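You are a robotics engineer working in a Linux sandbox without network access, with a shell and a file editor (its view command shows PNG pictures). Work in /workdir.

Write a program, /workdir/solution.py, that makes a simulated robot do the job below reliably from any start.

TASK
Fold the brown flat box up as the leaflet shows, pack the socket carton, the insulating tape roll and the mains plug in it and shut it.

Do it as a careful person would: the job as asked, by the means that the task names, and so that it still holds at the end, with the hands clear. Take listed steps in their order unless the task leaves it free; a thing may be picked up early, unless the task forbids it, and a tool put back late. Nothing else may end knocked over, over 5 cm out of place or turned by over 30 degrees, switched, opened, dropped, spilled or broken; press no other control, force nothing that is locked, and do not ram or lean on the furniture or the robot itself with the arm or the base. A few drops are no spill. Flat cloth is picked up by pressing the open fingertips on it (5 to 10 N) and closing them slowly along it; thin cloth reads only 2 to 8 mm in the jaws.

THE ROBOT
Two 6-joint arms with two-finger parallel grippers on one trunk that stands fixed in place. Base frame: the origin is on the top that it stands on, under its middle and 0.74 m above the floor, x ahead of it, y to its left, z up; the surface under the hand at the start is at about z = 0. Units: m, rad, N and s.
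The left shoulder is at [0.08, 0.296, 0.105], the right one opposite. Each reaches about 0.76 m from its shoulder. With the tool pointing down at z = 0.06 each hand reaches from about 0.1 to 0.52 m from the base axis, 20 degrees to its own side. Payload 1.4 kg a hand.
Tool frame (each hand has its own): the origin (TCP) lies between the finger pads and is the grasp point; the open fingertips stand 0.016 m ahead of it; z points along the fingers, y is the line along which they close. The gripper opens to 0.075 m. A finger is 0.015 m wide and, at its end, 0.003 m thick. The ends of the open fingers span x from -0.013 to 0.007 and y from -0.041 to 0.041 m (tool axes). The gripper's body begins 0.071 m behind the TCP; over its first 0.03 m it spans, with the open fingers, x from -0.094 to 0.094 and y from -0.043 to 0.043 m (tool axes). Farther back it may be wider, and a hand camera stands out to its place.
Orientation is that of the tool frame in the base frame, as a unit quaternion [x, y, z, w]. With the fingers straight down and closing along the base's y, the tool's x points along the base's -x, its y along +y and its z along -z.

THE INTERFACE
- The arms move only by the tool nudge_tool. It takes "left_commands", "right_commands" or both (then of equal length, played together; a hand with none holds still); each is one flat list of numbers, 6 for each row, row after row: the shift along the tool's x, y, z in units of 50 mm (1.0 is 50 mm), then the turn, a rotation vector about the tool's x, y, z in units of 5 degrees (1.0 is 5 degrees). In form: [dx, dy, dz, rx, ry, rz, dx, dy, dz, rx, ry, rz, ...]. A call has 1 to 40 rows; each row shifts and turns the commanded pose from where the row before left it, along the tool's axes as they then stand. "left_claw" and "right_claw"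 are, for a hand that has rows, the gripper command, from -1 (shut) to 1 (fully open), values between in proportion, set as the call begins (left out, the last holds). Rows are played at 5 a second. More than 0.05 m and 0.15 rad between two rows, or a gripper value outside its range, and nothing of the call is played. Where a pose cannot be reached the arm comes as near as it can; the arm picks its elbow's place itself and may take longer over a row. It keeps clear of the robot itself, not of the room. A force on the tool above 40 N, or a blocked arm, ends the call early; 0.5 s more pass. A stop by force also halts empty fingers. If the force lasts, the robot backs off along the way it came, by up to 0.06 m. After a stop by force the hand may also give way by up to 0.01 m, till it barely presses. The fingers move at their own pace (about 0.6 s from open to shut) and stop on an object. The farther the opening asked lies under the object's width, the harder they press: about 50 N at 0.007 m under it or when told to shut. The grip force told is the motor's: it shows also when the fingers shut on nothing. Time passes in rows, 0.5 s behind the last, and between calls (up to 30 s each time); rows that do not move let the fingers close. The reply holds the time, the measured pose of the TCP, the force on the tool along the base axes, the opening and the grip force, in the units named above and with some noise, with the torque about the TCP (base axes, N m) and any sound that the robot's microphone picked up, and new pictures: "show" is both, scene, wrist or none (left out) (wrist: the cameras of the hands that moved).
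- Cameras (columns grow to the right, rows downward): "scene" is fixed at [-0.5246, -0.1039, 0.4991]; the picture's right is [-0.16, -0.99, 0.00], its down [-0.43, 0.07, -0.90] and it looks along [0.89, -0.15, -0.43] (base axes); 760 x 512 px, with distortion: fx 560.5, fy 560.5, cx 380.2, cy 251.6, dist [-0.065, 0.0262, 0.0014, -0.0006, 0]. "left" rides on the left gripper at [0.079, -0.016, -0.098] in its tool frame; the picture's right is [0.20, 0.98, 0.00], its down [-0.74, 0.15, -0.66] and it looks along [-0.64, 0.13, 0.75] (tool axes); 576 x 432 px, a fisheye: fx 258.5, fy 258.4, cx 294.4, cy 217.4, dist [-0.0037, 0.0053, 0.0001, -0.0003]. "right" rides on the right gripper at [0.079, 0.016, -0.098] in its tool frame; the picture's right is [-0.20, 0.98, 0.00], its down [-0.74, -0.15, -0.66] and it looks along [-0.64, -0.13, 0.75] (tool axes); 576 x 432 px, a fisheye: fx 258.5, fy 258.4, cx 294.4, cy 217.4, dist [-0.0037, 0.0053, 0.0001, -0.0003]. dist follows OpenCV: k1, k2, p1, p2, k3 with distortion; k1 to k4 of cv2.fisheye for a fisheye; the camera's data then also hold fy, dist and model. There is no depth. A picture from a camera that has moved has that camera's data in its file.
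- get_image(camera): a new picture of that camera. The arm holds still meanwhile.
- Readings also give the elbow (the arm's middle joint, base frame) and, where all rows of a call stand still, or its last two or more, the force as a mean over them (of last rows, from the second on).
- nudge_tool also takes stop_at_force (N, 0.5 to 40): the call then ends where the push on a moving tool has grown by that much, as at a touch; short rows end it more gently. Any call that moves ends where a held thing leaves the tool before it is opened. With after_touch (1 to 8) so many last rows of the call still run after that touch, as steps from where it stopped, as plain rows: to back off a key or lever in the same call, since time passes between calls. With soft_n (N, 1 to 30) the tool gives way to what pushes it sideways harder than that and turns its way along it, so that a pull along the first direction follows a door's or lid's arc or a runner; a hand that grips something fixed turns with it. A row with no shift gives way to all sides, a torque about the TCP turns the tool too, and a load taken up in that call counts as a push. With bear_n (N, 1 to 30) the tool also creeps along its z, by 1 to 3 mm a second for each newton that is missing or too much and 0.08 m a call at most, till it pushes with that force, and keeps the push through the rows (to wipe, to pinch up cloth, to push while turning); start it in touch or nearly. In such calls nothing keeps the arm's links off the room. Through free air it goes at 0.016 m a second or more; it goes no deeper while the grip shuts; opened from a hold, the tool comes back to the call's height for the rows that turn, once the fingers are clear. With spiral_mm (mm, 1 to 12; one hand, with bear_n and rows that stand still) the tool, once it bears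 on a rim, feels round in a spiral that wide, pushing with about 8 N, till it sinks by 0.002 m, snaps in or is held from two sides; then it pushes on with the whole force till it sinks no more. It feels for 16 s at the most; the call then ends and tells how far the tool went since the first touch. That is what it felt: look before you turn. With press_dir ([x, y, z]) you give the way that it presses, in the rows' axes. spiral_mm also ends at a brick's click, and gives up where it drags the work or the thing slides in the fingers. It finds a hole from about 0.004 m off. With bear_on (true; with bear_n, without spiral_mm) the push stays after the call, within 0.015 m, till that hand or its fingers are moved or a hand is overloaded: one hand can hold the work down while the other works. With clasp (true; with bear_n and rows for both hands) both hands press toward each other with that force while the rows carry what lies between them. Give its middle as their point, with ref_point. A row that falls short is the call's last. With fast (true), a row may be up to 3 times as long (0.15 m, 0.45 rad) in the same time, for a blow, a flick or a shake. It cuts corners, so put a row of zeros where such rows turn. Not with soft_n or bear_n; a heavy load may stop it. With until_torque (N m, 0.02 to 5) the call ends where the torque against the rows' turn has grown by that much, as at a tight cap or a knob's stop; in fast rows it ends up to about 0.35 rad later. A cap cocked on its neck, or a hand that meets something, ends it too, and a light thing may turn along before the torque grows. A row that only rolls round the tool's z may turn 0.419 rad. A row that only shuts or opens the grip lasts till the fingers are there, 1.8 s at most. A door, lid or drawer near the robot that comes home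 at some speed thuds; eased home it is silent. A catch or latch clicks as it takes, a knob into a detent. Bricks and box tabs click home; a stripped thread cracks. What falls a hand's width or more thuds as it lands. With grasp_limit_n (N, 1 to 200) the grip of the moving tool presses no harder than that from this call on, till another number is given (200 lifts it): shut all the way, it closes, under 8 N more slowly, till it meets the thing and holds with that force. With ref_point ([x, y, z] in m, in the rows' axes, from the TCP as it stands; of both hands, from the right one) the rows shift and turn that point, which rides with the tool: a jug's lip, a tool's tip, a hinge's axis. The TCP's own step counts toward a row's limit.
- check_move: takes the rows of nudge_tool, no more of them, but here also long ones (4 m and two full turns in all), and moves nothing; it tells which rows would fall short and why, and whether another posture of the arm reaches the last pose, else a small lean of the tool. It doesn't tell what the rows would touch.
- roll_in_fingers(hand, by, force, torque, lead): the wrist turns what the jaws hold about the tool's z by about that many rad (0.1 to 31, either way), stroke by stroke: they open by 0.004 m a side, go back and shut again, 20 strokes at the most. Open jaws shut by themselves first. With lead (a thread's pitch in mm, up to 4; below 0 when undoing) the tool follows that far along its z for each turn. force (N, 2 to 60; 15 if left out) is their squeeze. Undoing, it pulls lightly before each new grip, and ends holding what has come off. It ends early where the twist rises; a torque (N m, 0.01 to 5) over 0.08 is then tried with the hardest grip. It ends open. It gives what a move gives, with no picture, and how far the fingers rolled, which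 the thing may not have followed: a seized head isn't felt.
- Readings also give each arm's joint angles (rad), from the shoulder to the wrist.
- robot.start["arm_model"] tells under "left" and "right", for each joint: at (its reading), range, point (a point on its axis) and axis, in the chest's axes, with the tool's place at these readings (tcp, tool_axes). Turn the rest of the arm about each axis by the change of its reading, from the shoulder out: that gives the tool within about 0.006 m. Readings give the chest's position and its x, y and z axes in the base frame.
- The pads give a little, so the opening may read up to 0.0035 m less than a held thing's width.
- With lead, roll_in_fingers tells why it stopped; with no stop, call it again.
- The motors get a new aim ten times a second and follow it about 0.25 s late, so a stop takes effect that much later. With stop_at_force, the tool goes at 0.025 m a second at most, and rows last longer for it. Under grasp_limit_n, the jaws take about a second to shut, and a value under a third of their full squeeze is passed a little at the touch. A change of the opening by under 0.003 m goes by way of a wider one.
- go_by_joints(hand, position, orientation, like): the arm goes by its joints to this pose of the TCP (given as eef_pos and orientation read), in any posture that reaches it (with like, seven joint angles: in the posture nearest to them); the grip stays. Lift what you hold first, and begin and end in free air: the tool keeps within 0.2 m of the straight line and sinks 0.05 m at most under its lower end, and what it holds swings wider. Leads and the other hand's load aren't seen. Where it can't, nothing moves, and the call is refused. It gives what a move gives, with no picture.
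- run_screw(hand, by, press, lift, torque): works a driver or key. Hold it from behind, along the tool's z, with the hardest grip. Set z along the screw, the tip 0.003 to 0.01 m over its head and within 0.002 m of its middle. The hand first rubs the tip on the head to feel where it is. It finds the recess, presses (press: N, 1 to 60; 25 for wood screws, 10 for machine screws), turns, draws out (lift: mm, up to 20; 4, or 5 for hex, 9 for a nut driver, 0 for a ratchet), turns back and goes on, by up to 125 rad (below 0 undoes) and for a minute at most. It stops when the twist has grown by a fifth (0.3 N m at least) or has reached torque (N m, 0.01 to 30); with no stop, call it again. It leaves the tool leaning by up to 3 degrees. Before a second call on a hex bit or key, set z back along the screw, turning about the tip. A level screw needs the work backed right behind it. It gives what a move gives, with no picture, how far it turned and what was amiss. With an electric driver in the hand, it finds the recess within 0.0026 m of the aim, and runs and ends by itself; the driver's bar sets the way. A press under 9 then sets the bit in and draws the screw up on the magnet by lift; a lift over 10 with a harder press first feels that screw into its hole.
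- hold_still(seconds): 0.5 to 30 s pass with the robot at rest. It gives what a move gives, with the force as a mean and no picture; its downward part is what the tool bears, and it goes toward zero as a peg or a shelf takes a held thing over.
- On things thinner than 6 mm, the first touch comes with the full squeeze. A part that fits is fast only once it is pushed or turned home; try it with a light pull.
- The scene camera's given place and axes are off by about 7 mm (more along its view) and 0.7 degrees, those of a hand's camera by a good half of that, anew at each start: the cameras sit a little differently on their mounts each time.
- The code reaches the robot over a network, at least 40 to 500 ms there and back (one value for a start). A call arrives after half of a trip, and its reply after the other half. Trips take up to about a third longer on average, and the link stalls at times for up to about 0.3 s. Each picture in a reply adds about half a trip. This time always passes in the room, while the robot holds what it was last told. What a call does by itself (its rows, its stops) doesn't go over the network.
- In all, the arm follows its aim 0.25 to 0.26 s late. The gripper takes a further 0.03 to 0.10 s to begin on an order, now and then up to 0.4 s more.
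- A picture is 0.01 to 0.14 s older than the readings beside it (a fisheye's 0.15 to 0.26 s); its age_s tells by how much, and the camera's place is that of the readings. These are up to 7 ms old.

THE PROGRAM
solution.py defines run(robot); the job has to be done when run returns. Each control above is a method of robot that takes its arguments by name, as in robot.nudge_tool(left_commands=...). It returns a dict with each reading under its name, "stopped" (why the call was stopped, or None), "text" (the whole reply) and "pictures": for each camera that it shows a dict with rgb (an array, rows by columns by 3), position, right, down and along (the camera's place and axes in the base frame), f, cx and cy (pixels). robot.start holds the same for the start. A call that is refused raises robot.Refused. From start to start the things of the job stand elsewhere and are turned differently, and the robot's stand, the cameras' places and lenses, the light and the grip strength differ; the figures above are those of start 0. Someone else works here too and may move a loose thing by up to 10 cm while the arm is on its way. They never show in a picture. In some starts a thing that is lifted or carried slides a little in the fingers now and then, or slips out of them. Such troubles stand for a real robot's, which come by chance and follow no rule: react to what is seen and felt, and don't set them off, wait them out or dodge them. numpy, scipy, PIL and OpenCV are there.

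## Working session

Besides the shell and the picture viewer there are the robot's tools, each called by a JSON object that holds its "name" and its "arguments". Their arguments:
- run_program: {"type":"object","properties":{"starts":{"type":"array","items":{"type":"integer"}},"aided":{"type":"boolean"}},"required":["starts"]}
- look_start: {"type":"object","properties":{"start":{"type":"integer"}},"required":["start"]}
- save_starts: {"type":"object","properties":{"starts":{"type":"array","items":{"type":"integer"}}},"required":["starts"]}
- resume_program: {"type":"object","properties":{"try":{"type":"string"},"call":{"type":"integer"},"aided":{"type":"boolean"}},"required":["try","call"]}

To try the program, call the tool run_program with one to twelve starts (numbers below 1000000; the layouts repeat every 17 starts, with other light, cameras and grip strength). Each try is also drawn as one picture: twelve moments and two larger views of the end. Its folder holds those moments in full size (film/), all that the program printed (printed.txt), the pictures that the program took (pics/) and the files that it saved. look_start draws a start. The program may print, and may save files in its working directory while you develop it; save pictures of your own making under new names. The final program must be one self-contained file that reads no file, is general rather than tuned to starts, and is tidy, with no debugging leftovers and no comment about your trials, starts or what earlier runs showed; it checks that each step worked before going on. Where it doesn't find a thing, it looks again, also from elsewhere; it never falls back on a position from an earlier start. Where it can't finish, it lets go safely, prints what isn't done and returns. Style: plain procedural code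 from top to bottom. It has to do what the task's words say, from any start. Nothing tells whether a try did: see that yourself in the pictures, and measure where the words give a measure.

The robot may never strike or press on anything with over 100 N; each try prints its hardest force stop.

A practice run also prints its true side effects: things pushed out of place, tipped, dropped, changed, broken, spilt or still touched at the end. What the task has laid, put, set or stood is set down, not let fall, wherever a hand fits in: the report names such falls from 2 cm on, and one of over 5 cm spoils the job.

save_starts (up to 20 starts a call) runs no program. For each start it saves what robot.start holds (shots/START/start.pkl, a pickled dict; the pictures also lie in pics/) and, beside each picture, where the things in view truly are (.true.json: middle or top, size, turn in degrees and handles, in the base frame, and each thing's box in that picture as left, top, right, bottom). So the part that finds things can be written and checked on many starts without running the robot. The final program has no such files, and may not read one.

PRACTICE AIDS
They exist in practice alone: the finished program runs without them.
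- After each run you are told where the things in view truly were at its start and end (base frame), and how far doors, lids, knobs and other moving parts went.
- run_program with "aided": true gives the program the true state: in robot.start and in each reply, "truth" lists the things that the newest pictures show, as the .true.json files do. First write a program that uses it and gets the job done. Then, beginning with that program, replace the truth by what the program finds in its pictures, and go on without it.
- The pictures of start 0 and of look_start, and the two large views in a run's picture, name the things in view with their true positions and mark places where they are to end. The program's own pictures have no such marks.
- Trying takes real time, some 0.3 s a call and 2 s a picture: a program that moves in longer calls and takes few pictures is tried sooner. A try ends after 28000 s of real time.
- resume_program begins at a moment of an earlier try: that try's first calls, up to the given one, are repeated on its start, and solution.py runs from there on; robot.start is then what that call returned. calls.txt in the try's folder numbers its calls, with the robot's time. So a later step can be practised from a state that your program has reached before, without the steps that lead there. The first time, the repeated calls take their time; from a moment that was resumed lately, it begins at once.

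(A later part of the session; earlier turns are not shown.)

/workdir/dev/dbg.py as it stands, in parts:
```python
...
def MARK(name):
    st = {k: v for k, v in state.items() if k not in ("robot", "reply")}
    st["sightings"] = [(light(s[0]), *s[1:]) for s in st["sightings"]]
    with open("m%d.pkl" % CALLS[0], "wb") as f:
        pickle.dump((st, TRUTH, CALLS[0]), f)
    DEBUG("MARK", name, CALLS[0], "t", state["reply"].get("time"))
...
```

{"name": "resume_program", "arguments": {"try": "074_start10", "call": 245, "aided": true}}

```text
start 10: the program ran to its end; ended at 604 s after 34 calls; force stops 0; side effects: none; picture: runs/081_start10/film.png
truly, at the start (base frame, m): brown flat box middle [0.28, -0.146, 0.002], turned 73.0 degrees; socket carton middle [0.315, -0.39, 0.013], turned 136.0 degrees; brown flat box inside top [0.279, -0.145, 0.003], turned 73.0 degrees; insulating tape roll middle [0.329, 0.203, 0.009], turned -172.0 degrees; mains plug middle [0.335, 0.109, 0.01], turned 15.0 degrees; brown flat box left front ear middle [0.329, -0.281, 0.002], turned to -0.0 degrees (shut 90.0, open 0.0); brown flat box inner wall middle [0.41, -0.186, 0.002], turned to -0.0 degrees (shut 90.0, open 0.0); brown flat box wall top middle [0.385, -0.179, 0.002], turned to -0.0 degrees (shut 90.0, open 0.0); brown flat box front wall middle [0.361, -0.171, 0.002], turned to -0.0 degrees (shut 90.0, open 0.0); brown flat box left side middle [0.246, -0.255, 0.002], turned to 0.0 degrees (shut 90.0, open 0.0); brown flat box right front ear middle [0.397, -0.063, 0.002], turned to -0.0 degrees (shut 90.0, open 0.0); brown flat box left back ear middle [0.166, -0.23, 0.002], turned to 0.0 degrees (shut 90.0, open 0.0); brown flat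 box back wall middle [0.2, -0.121, 0.002], turned to -0.0 degrees (shut 90.0, open 0.0); brown flat box right side middle [0.314, -0.037, 0.002], turned to 0.0 degrees (shut 90.0, open 0.0); brown flat box left lid wing middle [0.091, -0.195, 0.002], turned to 0.0 degrees (shut 90.0, open 0.0); brown flat box right back ear middle [0.235, -0.012, 0.002], turned to 0.0 degrees (shut 90.0, open 0.0)
truly, at the end (base frame, m): brown flat box middle [0.283, -0.125, 0.002], turned 17.0 degrees; socket carton middle [0.315, -0.39, 0.013], turned 136.0 degrees; brown flat box inside top [0.283, -0.124, 0.003], turned 17.0 degrees; insulating tape roll middle [0.207, 0.338, 0.009], turned 172.0 degrees; mains plug middle [0.302, 0.332, 0.01], turned -40.0 degrees; brown flat box wall top middle [0.301, -0.181, 0.047], turned to 80.6 degrees (shut 90.0, open 0.0); brown flat box front wall middle [0.302, -0.184, 0.024], turned to 89.4 degrees (shut 90.0, open 0.0); brown flat box left front ear middle [0.24, -0.2, 0.025], turned to 89.6 degrees (shut 90.0, open 0.0); brown flat box inner wall middle [0.3, -0.178, 0.026], turned to 98.3 degrees (shut 90.0, open 0.0); brown flat box left side middle [0.195, -0.152, 0.024], turned to 88.8 degrees (shut 90.0, open 0.0); brown flat box right side middle [0.371, -0.098, 0.024], turned to 88.8 degrees (shut 90.0, open 0.0); brown flat box left back ear middle [0.203, -0.089, 0.025], turned to 90.6 degrees (shut 90.0, open 0.0); brown flat box lid flap middle [0.213, 0.102, 0.002], turned to 0.1 degrees (shut 90.0, open 0.0); brown flat box right back ear middle [0.33, -0.051, 0.025], turned to 92.4 degrees (shut 90.0, open 0.0); brown flat box right lid wing middle [0.333, 0.064, 0.002], turned to 0.2 degrees (shut 90.0, open 0.0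); brown flat box back wall middle [0.259, -0.045, 0.002], turned to 0.0 degrees (shut 90.0, open 0.0)
truly, parts that move: brown flat box left front ear turns from 90 (shut) to 0 (open) degrees: -0 at the start, -0 to 103 on the way, 89.6 at the end; brown flat box inner wall turns from 90 (shut) to 0 (open) degrees: -0 at the start, -0 to 110.7 on the way, 98.3 at the end; brown flat box wall top turns from 90 (shut) to 0 (open) degrees: -0 at the start, -0 to 97.6 on the way, 80.6 at the end; brown flat box front wall turns from 90 (shut) to 0 (open) degrees: -0 at the start, -0 to 91.7 on the way, 89.4 at the end; brown flat box left side turns from 90 (shut) to 0 (open) degrees: 0 at the start, 0 to 90.1 on the way, 88.8 at the end; brown flat box right front ear turns from 90 (shut) to 0 (open) degrees: -0 at the start, -0 to 100.1 on the way, 89.6 at the end; brown flat box left back ear turns from 90 (shut) to 0 (open) degrees: 0 at the start, 0 to 91 on the way, 90.6 at the end; brown flat box back wall turns from 90 (shut) to 0 (open) degrees: -0 at the start, -0.7 to 0.2 on the way, 0 at the end
The box is folded, packed and shut.
```

```bash
cd /workdir; for r in 081; do grep -v "held thing" runs/${r}*/log.txt | cut -c1-150 ; done; cat src/75_lid.py src/80_pack.py
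```

```text
MARK lock_front(0,) 245 t 545.8
248 in l[-21 19 -5.8] F[-3 11 28] o0.1 r[2 -84 30.6] F[-7 5 1] o65.4 | Ls=79 Rs=84 Lf=81 Rf=82 Lb=91 Rb=92 fw=17 wt=59 iw=18 off [4. 1. 0.] 
249 90 r[5 -41 54.8] F[2 -7 -4] o65.6 | Rs=82 Lf=100 Rf=93 fw=88 wt=54 off [4. 1. 0.] 
250 90 r[3 -40 59.8] F[1 -7 -3] o65.6 | Lf=103 Rf=99 fw=92 wt=51 off [4. 1. 0.] 
253 close r[3 -49 51.2] F[-3 -2 0] o38.4 |  off [4. 1. 0.] 
254 8 r[4 -45 40.9] F[6 -9 16] o37.8 | Ls=83 Lf=101 wt=47 iw=49 off [4. 1. 0.] 
255 0 r[0 -48 19.1] F[6 -3 6] o30.3 | Ls=90 Rs=90 Lf=91 Rf=91 fw=90 wt=97 iw=45 off [4. 0. 0.] 
256 down r[-2 -48 5.1] F[-1 -1 5] o30.3 | iw=53 off [4. 0. 0.] 
MARK rolled 256 t 568.3
257 roll g3 <88.3 80.7 82.1 tab -41.1 4.5> r[-2 -53 4.5] F[1 -0 0] o22.7 | Ls=88 Rs=88 Rf=90 wt=81 iw=82 off [4. 1. 0.] 
258 roll g0 <89.1 72.4 100.6 tab -49.3 3.4> r[-3 -52 4.4] F[-6 -0 -2] o18.3 | Rb=94 wt=72 iw=101 off [2. 6. 0.] 
259 roll g60 <90.0 69.5 110.7 tab -55.1 3.2> r[-1 -58 4.8] F[2 1 0] o8.3 | wt=70 iw=111 off [3. 4. 0.] tilt 1
262 soft g60 <89.9 70.7 109.4 tab -55.0 3.0> r[-0 -58 22.0] F[1 1 0] o8.2 | Rb=92 off [4. 3. 0.] 
   ! 265 [('heard', 'click, click')]
265 milk g17 <89.9 80.6 99.9 tab -55.0 1.9> r[-3 -59 16.9] F[3 -0 25] o9.4 | wt=81 iw=100 off [3. 2. 0.] 
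278 fit [ 293.4 -128.4   17.3] err [-1.9 -2.3  0.2] 
PRINT The box is folded, packed and shut.
MARK end 279 t 603.5

# ---------------------------------------------------------------- the back wall, the wings and the flap
# The right hand holds the box by its front wall while the left hand works on the lid.

WALL_GRIP = aim([-20, -58, 14], leaning(X, 30), -X)
LID_PLACE = (305, -170, -3)
WING_BENDS = [(45, 50), (45, 100), (45, 158), (38, 110), (35, 85)]
FLAP_BENDS = [(28, 45), (14, 90), (6, 121), (10, 100), (14, 72)]
# A tab of the lid: the box's place, the pinch on the flat blank, the angles of back wall and tab, the least result.
TABS = {
    "right wing": ((300, -140, 28), aim([113, 183, 1.5], [-sin(25), -cos(25), 0], -X), WING_BENDS, 74),
    "left wing": (LID_PLACE, aim([-113, 183, 1.5], [sin(18), -cos(18), 0], X), WING_BENDS, 74),
    "flap": (LID_PLACE, aim([30, 238, 1.5], [sin(48), -cos(48), 0], -X), FLAP_BENDS, 55),
}


def leave_box():
    move({"right": [true_pose("right")]})
    set_jaws("right", 26)
    rise("right", height=75)


def take_box(place):
    """Pinch the front wall, unless the right hand holds it already, and slide the box to a place."""
    for attempt in range(4):
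        if holds_wall():
            slide_box("right", WALL_GRIP, place)
            ANG("slid", "right")
            return move({"right": [pressing("right", at_height(goal_pose("right"), WALL_GRIP[2, 3]), -6 * Z)]})
        if attempt:
            leave_box()
            look()
        travel({"right": [box_frame() @ shift(60 * Z) @ WALL_GRIP], "left": [look_pose("left", 110)]}, {"right": 34})
        move({"right": [box_frame() @ WALL_GRIP]})
        set_jaws("right", 0)
        ANG("grip", "right")
    raise GiveUp("the box could not be taken by its front wall")


def at_back(angle, out, above, push=0):
    """The left fingertips under the lid, so far out from the back wall's crease."""
    panel = panel_poses({"back wall": angle})["back wall"]
    return at_box("left", apply(panel, [-10, 61.5 + out, above]), leaning(-Y, 55), -X, force=push * panel[:3, 2])


def raise_lid(attempt):
    """Tip the box a little so that a finger gets under the lid, and swing lid and back wall upright."""
    take_box(LID_PLACE)
    level = goal_pose("right")
    travel({"left": [at_back(0, 228, 90)]}, {"left": 0})
    move({"right": [box_frame() @ turn(X, 8 + 3 * attempt, (0, -63, 0)) @ WALL_GRIP]}, 60)
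    move({"left": [at_back(0, 222, 5), at_back(0, 182, 5)]})
    ANG("under", *HANDS)
    move({"right": [level], "left": [at_back(8, 180, 0)]}, 40)
    move({"left": [at_back(angle, 178, -2, 1) for angle in (20, 40, 60, 80, 97)]})
    ANG("top", "left")
    move({"left": [at_back(angle, 178, -4) for angle in (80, 60, 35)] + [at_back(30, 228, 0), at_back(42, 228, 0)]})
    state["box"]["back wall"] = 35
    look({"back wall": 40, "lid": 6}, ["left"], 110)
    return state["box"]["back wall"] > 24


def at_tab(name, wall, angle, back=0):
    panel = panel_poses({"back wall": wall, "lid": state["box"]["lid"], name: angle})[name]
    return box_frame() @ panel @ TABS[name][1] @ shift(-back * Z)


def fold_tab(name, attempt):
    """Pinch a wing or the flap, roll it round its crease and hold it there a while."""
    place, _, bends, least = TABS[name]
    take_box(place)
    now = state["box"]["back wall"], state["box"][name]
    travel({"left": [shift(55 * Z) @ at_tab(name, *now, 60), at_tab(name, *now, 50)]}, {"left": 36})
    move({"left": [at_tab(name, *now)]})
    if set_jaws("left", 0) > 0.9:
        ANG("pinch", "left")
        move({"left": [at_tab(name, *bend) for bend in bends[:3] if bend[1] > now[1]]}, 60)
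        ANG("top", "left")
        wait(30)
        move({"left": [at_tab(name, *bend) for bend in bends[3:]]}, 60)
        now = state["box"]["back wall"], state["box"][name] = bends[-1]
    set_jaws("left", 24)
    move({"left": [at_tab(name, *now, 55)]})
    ANG("off", "left")
    look({"back wall": 15, name: 90, "lid": 5}, ["left"], 110)
    return state["box"][name] > least


# ---------------------------------------------------------------- packing

PACK_PLACE = (295, -10, 90)
BERTHS = {PLUG: (-6, 0, 90), CARTON: (-53, 0, 90), TAPE: (50, 0, 0)}


def present_box(attempt):
    """Turn the box so that both hands reach into it over its sides."""
    take_box(PACK_PLACE)
    leave_box()
    look()
    return box_is_at(PACK_PLACE)


def is_packed(name):
    return np.all(np.abs(apply(inv(box_frame()), [*state["items"][name][:2], 0])[:2]) < (80, 45))


def pack(attempt):
    """Lay each thing that is still outside on the box's floor; then see whether all three are in."""
    for name, berth in BERTHS.items():
        for _ in range(4):
            if not is_packed(name):
                pose = box_frame() @ on_table(*berth)
                spots = sorted(free_spots(name, PARKING, 45), key=lambda spot: abs(spot[1]))
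                carry(name, [(*pose[:2, 3], 3, heading(pose[:3, 0]))] + spots, 53)
    look()
    views = [take_view(hand) for hand in HANDS]
    for name in BERTHS:
        if not see_item(name, views):
            find_item(name)
    return all(map(is_packed, BERTHS))


# ---------------------------------------------------------------- shutting

SHUT_PLACE = (305, -110, 22)


def at_lid(wall, lid, out, above, lean=55, opening=0, push=0):
    """A left fingertip at the lid's outside, so far out from its crease."""
    panel = panel_poses({"back wall": wall, "lid": lid})["lid"]
    point = apply(panel, [25, 106.5 + out, above])
    return at_box("left", point, leaning(-Y, lean), -X, opening, -Y, push * panel[:3, 2])


def at_corner(lid, push=0, brace=0):
    """The open left hand astride the lid's crease: one finger on the lid, the other behind the back wall."""
    lean = np.interp(lid, [50, 56, 68, 90], [53, 47, 36.5, 17])
    return at_box("left", [25, 66, 26], leaning(-Y, lean), -X, OPEN, Y, push * leaning(-Y, 90 - lid) - brace * Y)


def at_wall_top(z, down=0, brace=0, y=-54):
    return at_box("right", [-35, y, z], leaning(Y, 28), Y, force=(0, brace, -down))


def at_flap(lid, flap, before, push=0):
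    """The right fingertips before the flap's outside."""
    panel = panel_poses({"back wall": 90, "lid": lid, "flap": flap})["flap"]
    return at_box("right", apply(panel, [15, 248, -before]), leaning(Y, 55) + 0.45 * X, -X, force=push * panel[:3, 2])


def swing_lid():
    """With the box held down by its front wall, bring the lid over till its wings enter the box."""
    rest_wall, rest_lid = state["box"]["back wall"], state["box"]["lid"]
    stages = [(30, 0, 98, 55, 0, 1, 1), (60, 3, 85, 55, 0, 1, 3), (70, 3, 75, 55, OPEN, 1, 3), (88, 10, 62, 55, OPEN, 4, 6),
              (90, 25, 60, 52, OPEN, 5, 5), (90, 40, 60, 50, OPEN, 5, 3), (90, 54, 59, 48, OPEN, 5, 1)]
    way_in = [at_lid(0, 0, 160, 150), at_lid(0, 0, 160, 50), at_lid(0, 0, 140, 8), at_lid(0, 0, 100, 8)]
    if rest_lid > 22:
        stages = [(wall, min(rest_lid, 54), 60, 52, OPEN, push, 3) for wall, push in ((rest_wall, 0), (80, 2), (90, 3))]
        way_in = [shift(z * Z) @ at_lid(*stages[0][:3], -25, 52, OPEN) for z in (70, 0)]
    travel({"right": [at_wall_top(78)], "left": way_in[:1]}, {"right": 0, "left": stages[0][4]})
    move({"right": [at_wall_top(52), at_wall_top(50, 5), at_wall_top(50, 20)]}, 60)
    move({"left": way_in[1:]})
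    ANG("under", *HANDS)
    for wall, lid, out, lean, opening, push, brace in stages:
        move({"left": [at_lid(wall, lid, out, -1, lean, opening, push)], "right": [at_wall_top(50, 20, brace)]},
             60, {"left": opening})
        ANG(str((wall, lid)), *HANDS)
    move({"right": [at_wall_top(52), at_wall_top(62, y=-114)]}, 60)
    travel({"right": [at_box("right", [-10, -105, 55], -Z, -X)]})


def is_tucked():
    lid, flap = state["box"]["lid"], state["box"]["flap"]
    return lid > 75 and lid + flap > 148


def tuck_flap(attempt):
    """Bend the flap in and lower the lid a little; tell whether the flap then hangs behind the front wall."""
    move({"left": [at_corner(53, 5 - min(attempt, 1) * 3)], "right": [at_flap(60, 100, 50)]}, 60)
    state["box"].update({"back wall": 90, "lid": 53})
    see_box({"lid": 25, "flap": 40})
    if is_tucked():
        return True
    start = state["box"]["lid"]
    move({"right": [at_flap(start, state["box"]["flap"], before) for before in (15, 2)]}, 60)
    ANG("touch", *HANDS)
    for lid, flap, down, push in ((start + 2, 90, 3, 3), (60, 102, 3, 6), (66, 105, 5, 6), (73, 104, 6, 6)):
        move({"left": [at_corner(lid, down, 0.7 * push)], "right": [at_flap(lid, flap, 2, push)]}, 40)
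        ANG(str((round(lid), flap)), *HANDS)
    move({"left": [at_corner(75, 6, 4), at_corner(75, 6), at_corner(73, 5)],
          "right": [at_flap(73, 102, 2, 5), at_flap(72, 98, 2), at_flap(68, 100, 45)]}, 60)
    ANG("off", "left")
    state["box"].update(lid=75, flap=85)
    see_box({"lid": 15, "flap": 30})
    return is_tucked()


def shut(attempt):
    """Swing the lid over, tuck its flap in, and hold it down a while so that its creases set."""
    travel({"left": [at_height(rest_pose("left"), 140)]})
    take_box(SHUT_PLACE)
    leave_box()
    swing_lid()
    if any(map(tuck_flap, range(4))):
        move({"left": [at_corner(92, 12)]}, 40)
        ANG("down", "left")
        wait(25)
        move({"left": [at_corner(90)]}, 40)
        state["box"].update(lid=88, flap=90)
    move({"left": [shift(box_frame()[:3, :3] @ [0, 40, 80]) @ true_pose("left")]}, 40)
    rise("right", height=110)
    rest("right")
    wait(10)
    look({"back wall": 50, "lid": 50, "flap": 50})
    return state["box"]["back wall"] + state["box"]["lid"] > 172
```

```bash
cd /workdir && sed -i '/MARK("rolled")/d' src/70_tray.py && ./mk dev/e3.py && nproc && cat > sm <<'E'
#!/bin/bash
# sm NNN : one-line summary per start
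for d in /workdir/runs/$1*; do
echo "$(basename $d): $(grep -E '^MARK [a-z_]*\(' $d/log.txt | grep -vE '[( ]0,?\) ' | sed -E 's/^MARK //; s/ t [0-9.]+//' | tr '\n' ' ') | $(grep -E '^PRINT|Error' $d/log.txt | cut -c7-90 | tr '\n' ' ') $(grep '^MARK' $d/log.txt | tail -1 | cut -c6-)"
done
E
chmod +x sm
```

```text
2
```

{"name": "run_program", "arguments": {"starts": [8,9,10,11,12,13], "aided": true}}

```text
start 8: the program ran to its end; ended at 1132 s after 422 calls; force stops 0; side effects: none; picture: runs/082_start8/film.png
truly, at the start (base frame, m): brown flat box middle [0.198, -0.221, 0.002], turned 85.0 degrees; brown flat box inside top [0.196, -0.221, 0.003], turned 85.0 degrees; insulating tape roll middle [0.13, 0.139, 0.009], turned 46.0 degrees; mains plug middle [0.203, -0.016, 0.01], turned -123.0 degrees; brown flat box inner wall middle [0.333, -0.233, 0.002], turned to 0.0 degrees (shut 90.0, open 0.0); brown flat box wall top middle [0.308, -0.231, 0.002], turned to -0.0 degrees (shut 90.0, open 0.0); brown flat box left front ear middle [0.274, -0.342, 0.002], turned to -0.0 degrees (shut 90.0, open 0.0); brown flat box front wall middle [0.282, -0.229, 0.002], turned to -0.0 degrees (shut 90.0, open 0.0); brown flat box right front ear middle [0.294, -0.115, 0.002], turned to -0.0 degrees (shut 90.0, open 0.0); brown flat box left side middle [0.188, -0.335, 0.002], turned to 0.0 degrees (shut 90.0, open 0.0); brown flat box right side middle [0.208, -0.108, 0.002], turned to 0.0 degrees (shut 90.0, open 0.0); brown flat box left back ear middle [0.105, -0.327, 0.002], turned to 0.0 degrees (shut 90.0, open 0.0); brown flat box back wall middle [0.114, -0.214, 0.002], turned to -0.0 degrees (shut 90.0, open 0.0); brown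 flat box right back ear middle [0.125, -0.1, 0.002], turned to 0.0 degrees (shut 90.0, open 0.0); brown flat box lid middle [0.035, -0.207, 0.002], turned to -0.0 degrees (shut 90.0, open 0.0); brown flat box left lid wing middle [0.023, -0.31, 0.002], turned to 0.0 degrees (shut 90.0, open 0.0)
truly, at the end (base frame, m): brown flat box middle [0.308, -0.108, 0.002], turned 21.0 degrees; brown flat box inside top [0.307, -0.106, 0.003], turned 21.0 degrees; brown flat box wall top middle [0.329, -0.162, 0.047], turned to 82.8 degrees (shut 90.0, open 0.0); brown flat box front wall middle [0.33, -0.165, 0.024], turned to 89.4 degrees (shut 90.0, open 0.0); brown flat box inner wall middle [0.328, -0.159, 0.025], turned to 96.2 degrees (shut 90.0, open 0.0); brown flat box lid flap middle [0.326, -0.154, 0.027], turned to 86.3 degrees (shut 90.0, open 0.0); brown flat box left lid wing middle [0.224, -0.135, 0.029], turned to 87.7 degrees (shut 90.0, open 0.0); brown flat box left side middle [0.222, -0.141, 0.024], turned to 89.8 degrees (shut 90.0, open 0.0); brown flat box lid middle [0.305, -0.101, 0.046], turned to 93.3 degrees (shut 90.0, open 0.0); brown flat box right lid wing middle [0.388, -0.072, 0.029], turned to 87.7 degrees (shut 90.0, open 0.0); brown flat box right side middle [0.393, -0.074, 0.024], turned to 89.8 degrees (shut 90.0, open 0.0); brown flat box back wall middle [0.285, -0.049, 0.024], turned to 87.2 degrees (shut 90.0, open 0.0)
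truly, parts that move: brown flat box inner wall turns from 90 (shut) to 0 (open) degrees: 0 at the start, -1.2 to 111.1 on the way, 96.2 at the end; brown flat box wall top turns from 90 (shut) to 0 (open) degrees: -0 at the start, -0 to 104.9 on the way, 82.8 at the end; brown flat box left front ear turns from 90 (shut) to 0 (open) degrees: -0 at the start, -9.5 to 146.1 on the way, 89.6 at the end; brown flat box front wall turns from 90 (shut) to 0 (open) degrees: -0 at the start, -0.1 to 91.6 on the way, 89.4 at the end; brown flat box right front ear turns from 90 (shut) to 0 (open) degrees: -0 at the start, -10.7 to 142.3 on the way, 89.6 at the end; brown flat box left side turns from 90 (shut) to 0 (open) degrees: 0 at the start, 0 to 139 on the way, 89.8 at the end; brown flat box right side turns from 90 (shut) to 0 (open) degrees: 0 at the start, 0 to 139.6 on the way, 89.8 at the end; brown flat box left back ear turns from 90 (shut) to 0 (open) degrees: 0 at the start, -9.5 to 155.8 on the way, 89.5 at the end
The box is folded, packed and shut.

start 9: the program ran to its end; ended at 1051 s after 408 calls; force stops 0; side effects: none; picture: runs/082_start9/film.png
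truly, at the start (base frame, m): brown flat box middle [0.188, 0.106, 0.002], turned 110.0 degrees; socket carton middle [0.336, -0.192, 0.013], turned -35.0 degrees; brown flat box inside top [0.187, 0.106, 0.003], turned 110.0 degrees; insulating tape roll middle [0.214, 0.384, 0.009], turned -9.0 degrees; mains plug middle [0.295, 0.343, 0.01], turned 151.0 degrees; brown flat box inner wall middle [0.315, 0.153, 0.002], turned to 0.0 degrees (shut 90.0, open 0.0); brown flat box right front ear middle [0.23, 0.243, 0.002], turned to -0.0 degrees (shut 90.0, open 0.0); brown flat box wall top middle [0.291, 0.144, 0.002], turned to -0.0 degrees (shut 90.0, open 0.0); brown flat box front wall middle [0.267, 0.135, 0.002], turned to -0.0 degrees (shut 90.0, open 0.0); brown flat box right side middle [0.148, 0.213, 0.002], turned to 0.0 degrees (shut 90.0, open 0.0); brown flat box left front ear middle [0.309, 0.029, 0.002], turned to -0.0 degrees (shut 90.0, open 0.0); brown flat box left side middle [0.228, -0.001, 0.002], turned to 0.0 degrees (shut 90.0, open 0.0); brown flat box right back ear middle [0.07, 0.184, 0.002], turned to 0.0 degrees (shut 90.0, open 0.0); brown flat box back wall middle [0.109, 0.077, 0.002], turned to -0.0 degrees (shut 90.0, open 0.0); brown flat box left back ear middle [0.149, -0.03, 0.002], turned to 0.0 degrees (shut 90.0, open 0.0); brown flat box left lid wing middle [0.068, -0.049, 0.002], turned to 0.0 degrees (shut 90.0, open 0.0)
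truly, at the end (base frame, m): brown flat box middle [0.302, -0.115, 0.002], turned 20.0 degrees; brown flat box inside top [0.301, -0.114, 0.003], turned 20.0 degrees; brown flat box wall top middle [0.322, -0.17, 0.047], turned to 81.6 degrees (shut 90.0, open 0.0); brown flat box front wall middle [0.323, -0.173, 0.024], turned to 89.4 degrees (shut 90.0, open 0.0); brown flat box inner wall middle [0.321, -0.167, 0.025], turned to 97.4 degrees (shut 90.0, open 0.0); brown flat box lid flap middle [0.319, -0.162, 0.028], turned to 86.5 degrees (shut 90.0, open 0.0); brown flat box lid middle [0.299, -0.108, 0.046], turned to 93.1 degrees (shut 90.0, open 0.0); brown flat box left lid wing middle [0.218, -0.141, 0.03], turned to 87.7 degrees (shut 90.0, open 0.0); brown flat box left side middle [0.216, -0.146, 0.024], turned to 89.9 degrees (shut 90.0, open 0.0); brown flat box right lid wing middle [0.383, -0.081, 0.03], turned to 87.7 degrees (shut 90.0, open 0.0); brown flat box right side middle [0.388, -0.084, 0.024], turned to 89.9 degrees (shut 90.0, open 0.0); brown flat box back wall middle [0.28, -0.056, 0.024], turned to 87.2 degrees (shut 90.0, open 0.0)
truly, parts that move: brown flat box inner wall turns from 90 (shut) to 0 (open) degrees: 0 at the start, -0.4 to 109.9 on the way, 97.4 at the end; brown flat box right front ear turns from 90 (shut) to 0 (open) degrees: -0 at the start, -12.9 to 144.7 on the way, 89.6 at the end; brown flat box wall top turns from 90 (shut) to 0 (open) degrees: -0 at the start, -0 to 104 on the way, 81.6 at the end; brown flat box front wall turns from 90 (shut) to 0 (open) degrees: -0 at the start, -0.1 to 91.2 on the way, 89.4 at the end; brown flat box right side turns from 90 (shut) to 0 (open) degrees: 0 at the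 start, 0 to 140.6 on the way, 89.9 at the end; brown flat box left front ear turns from 90 (shut) to 0 (open) degrees: -0 at the start, -8.4 to 144.7 on the way, 89.6 at the end; brown flat box left side turns from 90 (shut) to 0 (open) degrees: 0 at the start, 0 to 138.5 on the way, 89.9 at the end; brown flat box right back ear turns from 90 (shut) to 0 (open) degrees: 0 at the start, -12.9 to 156.6 on the way, 93 at the end
The box is folded, packed and shut.

start 10: the program ran to its end; ended at 1046 s after 468 calls; force stops 0; side effects: none; picture: runs/082_start10/film.png
truly, at the start (base frame, m): brown flat box middle [0.28, -0.146, 0.002], turned 73.0 degrees; socket carton middle [0.315, -0.39, 0.013], turned 136.0 degrees; brown flat box inside top [0.279, -0.145, 0.003], turned 73.0 degrees; insulating tape roll middle [0.329, 0.203, 0.009], turned -172.0 degrees; mains plug middle [0.335, 0.109, 0.01], turned 15.0 degrees; brown flat box left front ear middle [0.329, -0.281, 0.002], turned to -0.0 degrees (shut 90.0, open 0.0); brown flat box inner wall middle [0.41, -0.186, 0.002], turned to -0.0 degrees (shut 90.0, open 0.0); brown flat box wall top middle [0.385, -0.179, 0.002], turned to -0.0 degrees (shut 90.0, open 0.0); brown flat box front wall middle [0.361, -0.171, 0.002], turned to -0.0 degrees (shut 90.0, open 0.0); brown flat box left side middle [0.246, -0.255, 0.002], turned to 0.0 degrees (shut 90.0, open 0.0); brown flat box right front ear middle [0.397, -0.063, 0.002], turned to -0.0 degrees (shut 90.0, open 0.0); brown flat box left back ear middle [0.166, -0.23, 0.002], turned to 0.0 degrees (shut 90.0, open 0.0); brown flat box back wall middle [0.2, -0.121, 0.002], turned to -0.0 degrees (shut 90.0, open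 0.0); brown flat box right side middle [0.314, -0.037, 0.002], turned to 0.0 degrees (shut 90.0, open 0.0); brown flat box left lid wing middle [0.091, -0.195, 0.002], turned to 0.0 degrees (shut 90.0, open 0.0); brown flat box right back ear middle [0.235, -0.012, 0.002], turned to 0.0 degrees (shut 90.0, open 0.0)
truly, at the end (base frame, m): brown flat box middle [0.299, -0.111, 0.002], turned 22.0 degrees; brown flat box inside top [0.298, -0.109, 0.003], turned 22.0 degrees; brown flat box wall top middle [0.321, -0.165, 0.047], turned to 81.7 degrees (shut 90.0, open 0.0); brown flat box front wall middle [0.322, -0.168, 0.024], turned to 89.4 degrees (shut 90.0, open 0.0); brown flat box lid flap middle [0.317, -0.157, 0.029], turned to 86.8 degrees (shut 90.0, open 0.0); brown flat box inner wall middle [0.319, -0.161, 0.025], turned to 97.3 degrees (shut 90.0, open 0.0); brown flat box left lid wing middle [0.216, -0.139, 0.03], turned to 87.7 degrees (shut 90.0, open 0.0); brown flat box left side middle [0.214, -0.144, 0.024], turned to 89.9 degrees (shut 90.0, open 0.0); brown flat box lid middle [0.296, -0.104, 0.047], turned to 92.7 degrees (shut 90.0, open 0.0); brown flat box right lid wing middle [0.379, -0.074, 0.03], turned to 87.7 degrees (shut 90.0, open 0.0); brown flat box right side middle [0.384, -0.077, 0.024], turned to 89.8 degrees (shut 90.0, open 0.0); brown flat box back wall middle [0.276, -0.052, 0.024], turned to 87.1 degrees (shut 90.0, open 0.0); leaflet middle [-0.163, -0.246, 0.133], turned 86.0 degrees
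truly, parts that move: brown flat box left front ear turns from 90 (shut) to 0 (open) degrees: -0 at the start, -10.4 to 141 on the way, 89.6 at the end; brown flat box inner wall turns from 90 (shut) to 0 (open) degrees: -0 at the start, -0.5 to 109.6 on the way, 97.3 at the end; brown flat box wall top turns from 90 (shut) to 0 (open) degrees: -0 at the start, -0 to 107.1 on the way, 81.7 at the end; brown flat box front wall turns from 90 (shut) to 0 (open) degrees: -0 at the start, -0.1 to 91.6 on the way, 89.4 at the end; brown flat box left side turns from 90 (shut) to 0 (open) degrees: 0 at the start, 0 to 139.4 on the way, 89.9 at the end; brown flat box right front ear turns from 90 (shut) to 0 (open) degrees: -0 at the start, -10.8 to 143.4 on the way, 89.6 at the end; brown flat box left back ear turns from 90 (shut) to 0 (open) degrees: 0 at the start, -10.3 to 156.8 on the way, 89.4 at the end; brown flat box back wall turns from 90 (shut) to 0 (open) degrees: -0 at the start, -0.6 to 90.8 on the way, 87.1 at the end
The box is folded, packed and shut.

start 11: the program ran to its end; ended at 920 s after 420 calls; force stops 0; side effects: none; picture: runs/082_start11/film.png
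truly, at the start (base frame, m): brown flat box middle [0.273, 0.204, 0.002], turned 95.0 degrees; socket carton middle [0.267, -0.154, 0.013], turned -86.0 degrees; brown flat box inside top [0.271, 0.204, 0.003], turned 95.0 degrees; insulating tape roll middle [0.148, 0.473, 0.009], turned -174.0 degrees; mains plug middle [0.256, 0.397, 0.01], turned -21.0 degrees; brown flat box right front ear middle [0.35, 0.325, 0.002], turned to -0.0 degrees (shut 90.0, open 0.0); brown flat box inner wall middle [0.408, 0.215, 0.002], turned to -0.0 degrees (shut 90.0, open 0.0); brown flat box wall top middle [0.383, 0.213, 0.002], turned to -0.0 degrees (shut 90.0, open 0.0); brown flat box front wall middle [0.357, 0.211, 0.002], turned to -0.0 degrees (shut 90.0, open 0.0); brown flat box right side middle [0.263, 0.318, 0.002], turned to 0.0 degrees (shut 90.0, open 0.0); brown flat box left front ear middle [0.369, 0.097, 0.002], turned to -0.0 degrees (shut 90.0, open 0.0); brown flat box back wall middle [0.189, 0.197, 0.002], turned to -0.0 degrees (shut 90.0, open 0.0); brown flat box left side middle [0.282, 0.09, 0.002], turned to 0.0 degrees (shut 90.0, open 0.0); brown flat box left back ear middle [0.199, 0.083, 0.002], turned to 0.0 degrees (shut 90.0, open 0.0); brown flat box lid middle [0.11, 0.19, 0.002], turned to -0.0 degrees (shut 90.0, open 0.0); brown flat box left lid wing middle [0.116, 0.087, 0.002], turned to 0.0 degrees (shut 90.0, open 0.0)
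truly, at the end (base frame, m): brown flat box middle [0.305, -0.112, 0.002], turned 22.0 degrees; brown flat box inside top [0.304, -0.11, 0.003], turned 22.0 degrees; brown flat box wall top middle [0.326, -0.166, 0.047], turned to 82.7 degrees (shut 90.0, open 0.0); brown flat box front wall middle [0.328, -0.169, 0.024], turned to 89.4 degrees (shut 90.0, open 0.0); brown flat box inner wall middle [0.325, -0.162, 0.025], turned to 96.3 degrees (shut 90.0, open 0.0); brown flat box lid flap middle [0.323, -0.158, 0.029], turned to 86.8 degrees (shut 90.0, open 0.0); brown flat box left lid wing middle [0.222, -0.14, 0.03], turned to 87.7 degrees (shut 90.0, open 0.0); brown flat box left side middle [0.22, -0.145, 0.024], turned to 90.0 degrees (shut 90.0, open 0.0); brown flat box lid middle [0.302, -0.105, 0.047], turned to 92.7 degrees (shut 90.0, open 0.0); brown flat box right lid wing middle [0.385, -0.075, 0.03], turned to 87.7 degrees (shut 90.0, open 0.0); brown flat box right side middle [0.39, -0.078, 0.024], turned to 89.8 degrees (shut 90.0, open 0.0); brown flat box back wall middle [0.282, -0.053, 0.024], turned to 87.1 degrees (shut 90.0, open 0.0)
truly, parts that move: brown flat box right front ear turns from 90 (shut) to 0 (open) degrees: -0 at the start, -9.7 to 142.5 on the way, 89.6 at the end; brown flat box inner wall turns from 90 (shut) to 0 (open) degrees: -0 at the start, -0.3 to 108.8 on the way, 96.3 at the end; brown flat box wall top turns from 90 (shut) to 0 (open) degrees: -0 at the start, -0 to 104.6 on the way, 82.7 at the end; brown flat box front wall turns from 90 (shut) to 0 (open) degrees: -0 at the start, -0.1 to 91.6 on the way, 89.4 at the end; brown flat box right side turns from 90 (shut) to 0 (open) degrees: 0 at the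 start, 0 to 139.1 on the way, 89.8 at the end; brown flat box left front ear turns from 90 (shut) to 0 (open) degrees: -0 at the start, -7.4 to 145.4 on the way, 89.6 at the end; brown flat box back wall turns from 90 (shut) to 0 (open) degrees: -0 at the start, -0.3 to 90.8 on the way, 87.1 at the end; brown flat box left side turns from 90 (shut) to 0 (open) degrees: 0 at the start, 0 to 138 on the way, 90 at the end
The box is folded, packed and shut.

start 12: the program ran to its end; ended at 568 s after 283 calls; force stops 0; side effects: none; picture: runs/082_start12/film.png
truly, at the start (base frame, m): brown flat box middle [0.181, -0.052, 0.002], turned 85.0 degrees; socket carton middle [0.279, -0.362, 0.013], turned 116.0 degrees; brown flat box inside top [0.179, -0.052, 0.003], turned 85.0 degrees; insulating tape roll middle [0.275, 0.14, 0.009], turned -44.0 degrees; mains plug middle [0.126, 0.223, 0.01], turned 163.0 degrees; brown flat box left front ear middle [0.257, -0.174, 0.002], turned to -0.0 degrees (shut 90.0, open 0.0); brown flat box inner wall middle [0.316, -0.065, 0.002], turned to 0.0 degrees (shut 90.0, open 0.0); brown flat box wall top middle [0.291, -0.062, 0.002], turned to -0.0 degrees (shut 90.0, open 0.0); brown flat box left side middle [0.17, -0.166, 0.002], turned to 0.0 degrees (shut 90.0, open 0.0); brown flat box right front ear middle [0.278, 0.053, 0.002], turned to -0.0 degrees (shut 90.0, open 0.0); brown flat box front wall middle [0.265, -0.06, 0.002], turned to -0.0 degrees (shut 90.0, open 0.0); brown flat box right side middle [0.192, 0.062, 0.002], turned to 0.0 degrees (shut 90.0, open 0.0); brown flat box left back ear middle [0.087, -0.158, 0.002], turned to 0.0 degrees (shut 90.0, open 0.0);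 brown flat box right back ear middle [0.108, 0.069, 0.002], turned to 0.0 degrees (shut 90.0, open 0.0); brown flat box back wall middle [0.097, -0.044, 0.002], turned to -0.0 degrees (shut 90.0, open 0.0); brown flat box left lid wing middle [0.006, -0.14, 0.002], turned to 0.0 degrees (shut 90.0, open 0.0)
truly, at the end (base frame, m): brown flat box middle [0.181, -0.052, 0.002], turned 85.0 degrees; socket carton middle [0.279, -0.362, 0.013], turned 116.0 degrees; brown flat box inside top [0.179, -0.052, 0.003], turned 85.0 degrees; insulating tape roll middle [0.275, 0.14, 0.009], turned -44.0 degrees; mains plug middle [0.126, 0.223, 0.01], turned 163.0 degrees; brown flat box left front ear middle [0.257, -0.174, 0.002], turned to -0.0 degrees (shut 90.0, open 0.0); brown flat box left side middle [0.17, -0.166, 0.002], turned to 0.0 degrees (shut 90.0, open 0.0); brown flat box inner wall middle [0.316, -0.065, 0.002], turned to 0.0 degrees (shut 90.0, open 0.0); brown flat box wall top middle [0.291, -0.062, 0.002], turned to -0.0 degrees (shut 90.0, open 0.0); brown flat box right front ear middle [0.278, 0.053, 0.002], turned to -0.0 degrees (shut 90.0, open 0.0); brown flat box front wall middle [0.265, -0.06, 0.002], turned to -0.0 degrees (shut 90.0, open 0.0); brown flat box right side middle [0.192, 0.062, 0.002], turned to 0.0 degrees (shut 90.0, open 0.0); brown flat box left back ear middle [0.087, -0.158, 0.002], turned to 0.0 degrees (shut 90.0, open 0.0); brown flat box right back ear middle [0.108, 0.069, 0.002], turned to 0.0 degrees (shut 90.0, open 0.0); brown flat box back wall middle [0.097, -0.044, 0.002], turned to -0.0 degrees (shut 90.0, open 0.0); brown flat box left lid wing middle [0.006, -0.14, 0.002], turned to 0.0 degrees (shut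 90.0, open 0.0)
truly, parts that move: brown flat box left front ear turns from 90 (shut) to 0 (open) degrees: -0 at the start, -0 to -0 on the way, -0 at the end; brown flat box inner wall turns from 90 (shut) to 0 (open) degrees: 0 at the start, 0 to 0 on the way, 0 at the end; brown flat box wall top turns from 90 (shut) to 0 (open) degrees: -0 at the start, -0 to -0 on the way, -0 at the end; brown flat box left side turns from 90 (shut) to 0 (open) degrees: 0 at the start, 0 to 0 on the way, 0 at the end; brown flat box right front ear turns from 90 (shut) to 0 (open) degrees: -0 at the start, -0 to -0 on the way, -0 at the end; brown flat box front wall turns from 90 (shut) to 0 (open) degrees: -0 at the start, -0 to -0 on the way, -0 at the end; brown flat box right side turns from 90 (shut) to 0 (open) degrees: 0 at the start, 0 to 0 on the way, 0 at the end; brown flat box left back ear turns from 90 (shut) to 0 (open) degrees: 0 at the start, 0 to 0 on the way, 0 at the end
Trouble: no hand can carry the mains plug
Trouble: no hand can carry the mains plug
Trouble: no hand can carry the mains plug
Trouble: no hand can carry the mains plug
Trouble: no hand can carry the mains plug
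Not done: laying the flat box between the arms; folding the right side; folding the left side; folding the ears; turning the box; creasing the front wall; locking the front wall; raising the back wall; folding the right wing; folding the left wing; folding the flap; turning the box for packing; packing the three things; shutting the box

start 13: the program ran to its end; ended at 1059 s after 463 calls; force stops 0; side effects: none; picture: runs/082_start13/film.png
truly, at the start (base frame, m): brown flat box middle [0.319, -0.14, 0.002], turned 98.0 degrees; socket carton middle [0.152, -0.427, 0.013], turned -103.0 degrees; brown flat box inside top [0.318, -0.14, 0.003], turned 98.0 degrees; insulating tape roll middle [0.301, 0.176, 0.009], turned 9.0 degrees; mains plug middle [0.132, 0.037, 0.01], turned 124.0 degrees; brown flat box left front ear middle [0.422, -0.24, 0.002], turned to -0.0 degrees (shut 90.0, open 0.0); brown flat box left side middle [0.336, -0.253, 0.002], turned to 0.0 degrees (shut 90.0, open 0.0); brown flat box left back ear middle [0.253, -0.265, 0.002], turned to 0.0 degrees (shut 90.0, open 0.0); brown flat box front wall middle [0.403, -0.128, 0.002], turned to -0.0 degrees (shut 90.0, open 0.0); brown flat box wall top middle [0.428, -0.124, 0.002], turned to -0.0 degrees (shut 90.0, open 0.0); brown flat box inner wall middle [0.454, -0.12, 0.002], turned to -0.0 degrees (shut 90.0, open 0.0); brown flat box back wall middle [0.236, -0.152, 0.002], turned to -0.0 degrees (shut 90.0, open 0.0); brown flat box left lid wing middle [0.17, -0.266, 0.002], turned to 0.0 degrees (shut 90.0, open 0.0); brown flat box lid middle [0.158, -0.163, 0.002], turned to -0.0 degrees (shut 90.0, open 0.0); brown flat box right front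 ear middle [0.389, -0.015, 0.002], turned to -0.0 degrees (shut 90.0, open 0.0); brown flat box right side middle [0.303, -0.027, 0.002], turned to 0.0 degrees (shut 90.0, open 0.0)
truly, at the end (base frame, m): brown flat box middle [0.304, -0.114, 0.002], turned 20.0 degrees; brown flat box inside top [0.304, -0.112, 0.003], turned 20.0 degrees; brown flat box wall top middle [0.324, -0.169, 0.047], turned to 81.8 degrees (shut 90.0, open 0.0); brown flat box front wall middle [0.326, -0.172, 0.024], turned to 89.4 degrees (shut 90.0, open 0.0); brown flat box inner wall middle [0.323, -0.165, 0.025], turned to 97.2 degrees (shut 90.0, open 0.0); brown flat box lid flap middle [0.322, -0.161, 0.028], turned to 86.6 degrees (shut 90.0, open 0.0); brown flat box left lid wing middle [0.22, -0.14, 0.03], turned to 87.6 degrees (shut 90.0, open 0.0); brown flat box left side middle [0.218, -0.145, 0.024], turned to 89.8 degrees (shut 90.0, open 0.0); brown flat box lid middle [0.302, -0.107, 0.046], turned to 92.9 degrees (shut 90.0, open 0.0); brown flat box right lid wing middle [0.385, -0.079, 0.03], turned to 87.6 degrees (shut 90.0, open 0.0); brown flat box right side middle [0.39, -0.082, 0.024], turned to 89.8 degrees (shut 90.0, open 0.0); brown flat box back wall middle [0.283, -0.055, 0.024], turned to 87.2 degrees (shut 90.0, open 0.0)
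truly, parts that move: brown flat box left front ear turns from 90 (shut) to 0 (open) degrees: -0 at the start, -7.5 to 144.4 on the way, 89.6 at the end; brown flat box left side turns from 90 (shut) to 0 (open) degrees: 0 at the start, 0 to 138.1 on the way, 89.8 at the end; brown flat box left back ear turns from 90 (shut) to 0 (open) degrees: 0 at the start, -7.5 to 154.4 on the way, 89.4 at the end; brown flat box front wall turns from 90 (shut) to 0 (open) degrees: -0 at the start, -0.1 to 91.9 on the way, 89.4 at the end; brown flat box wall top turns from 90 (shut) to 0 (open) degrees: -0 at the start, -0 to 106 on the way, 81.8 at the end; brown flat box inner wall turns from 90 (shut) to 0 (open) degrees: -0 at the start, -0.5 to 110.6 on the way, 97.2 at the end; brown flat box back wall turns from 90 (shut) to 0 (open) degrees: -0 at the start, -0.3 to 90.7 on the way, 87.2 at the end; brown flat box left lid wing turns from 90 (shut) to 0 (open) degrees: 0 at the start, 0 to 154.5 on the way, 87.6 at the end
The box is folded, packed and shut.
```

```bash
cd /workdir; ./sm 082
```

```text
082_start10:  | The box is folded, packed and shut.  end 468 t 1045.9
082_start11:  | The box is folded, packed and shut.  end 420 t 920.4
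082_start12: prepare(1,) 55 prepare(2,) 110 prepare(3,) 165 prepare(4,) 220  | Trouble: no hand can carry the mains plug Trouble: no hand can carry the mains plug Trouble: no hand can carry the mains plug Trouble: no hand can carry the mains plug Trouble: no hand can carry the mains plug Not done: laying the flat box between the arms; folding the right side; folding the   end 283 t 567.8
082_start13: lock_front(1,) 256 lock_front(2,) 273  | The box is folded, packed and shut.  end 463 t 1059.3
082_start8:  | The box is folded, packed and shut.  end 422 t 1131.9
082_start9:  | The box is folded, packed and shut.  end 408 t 1050.6
```

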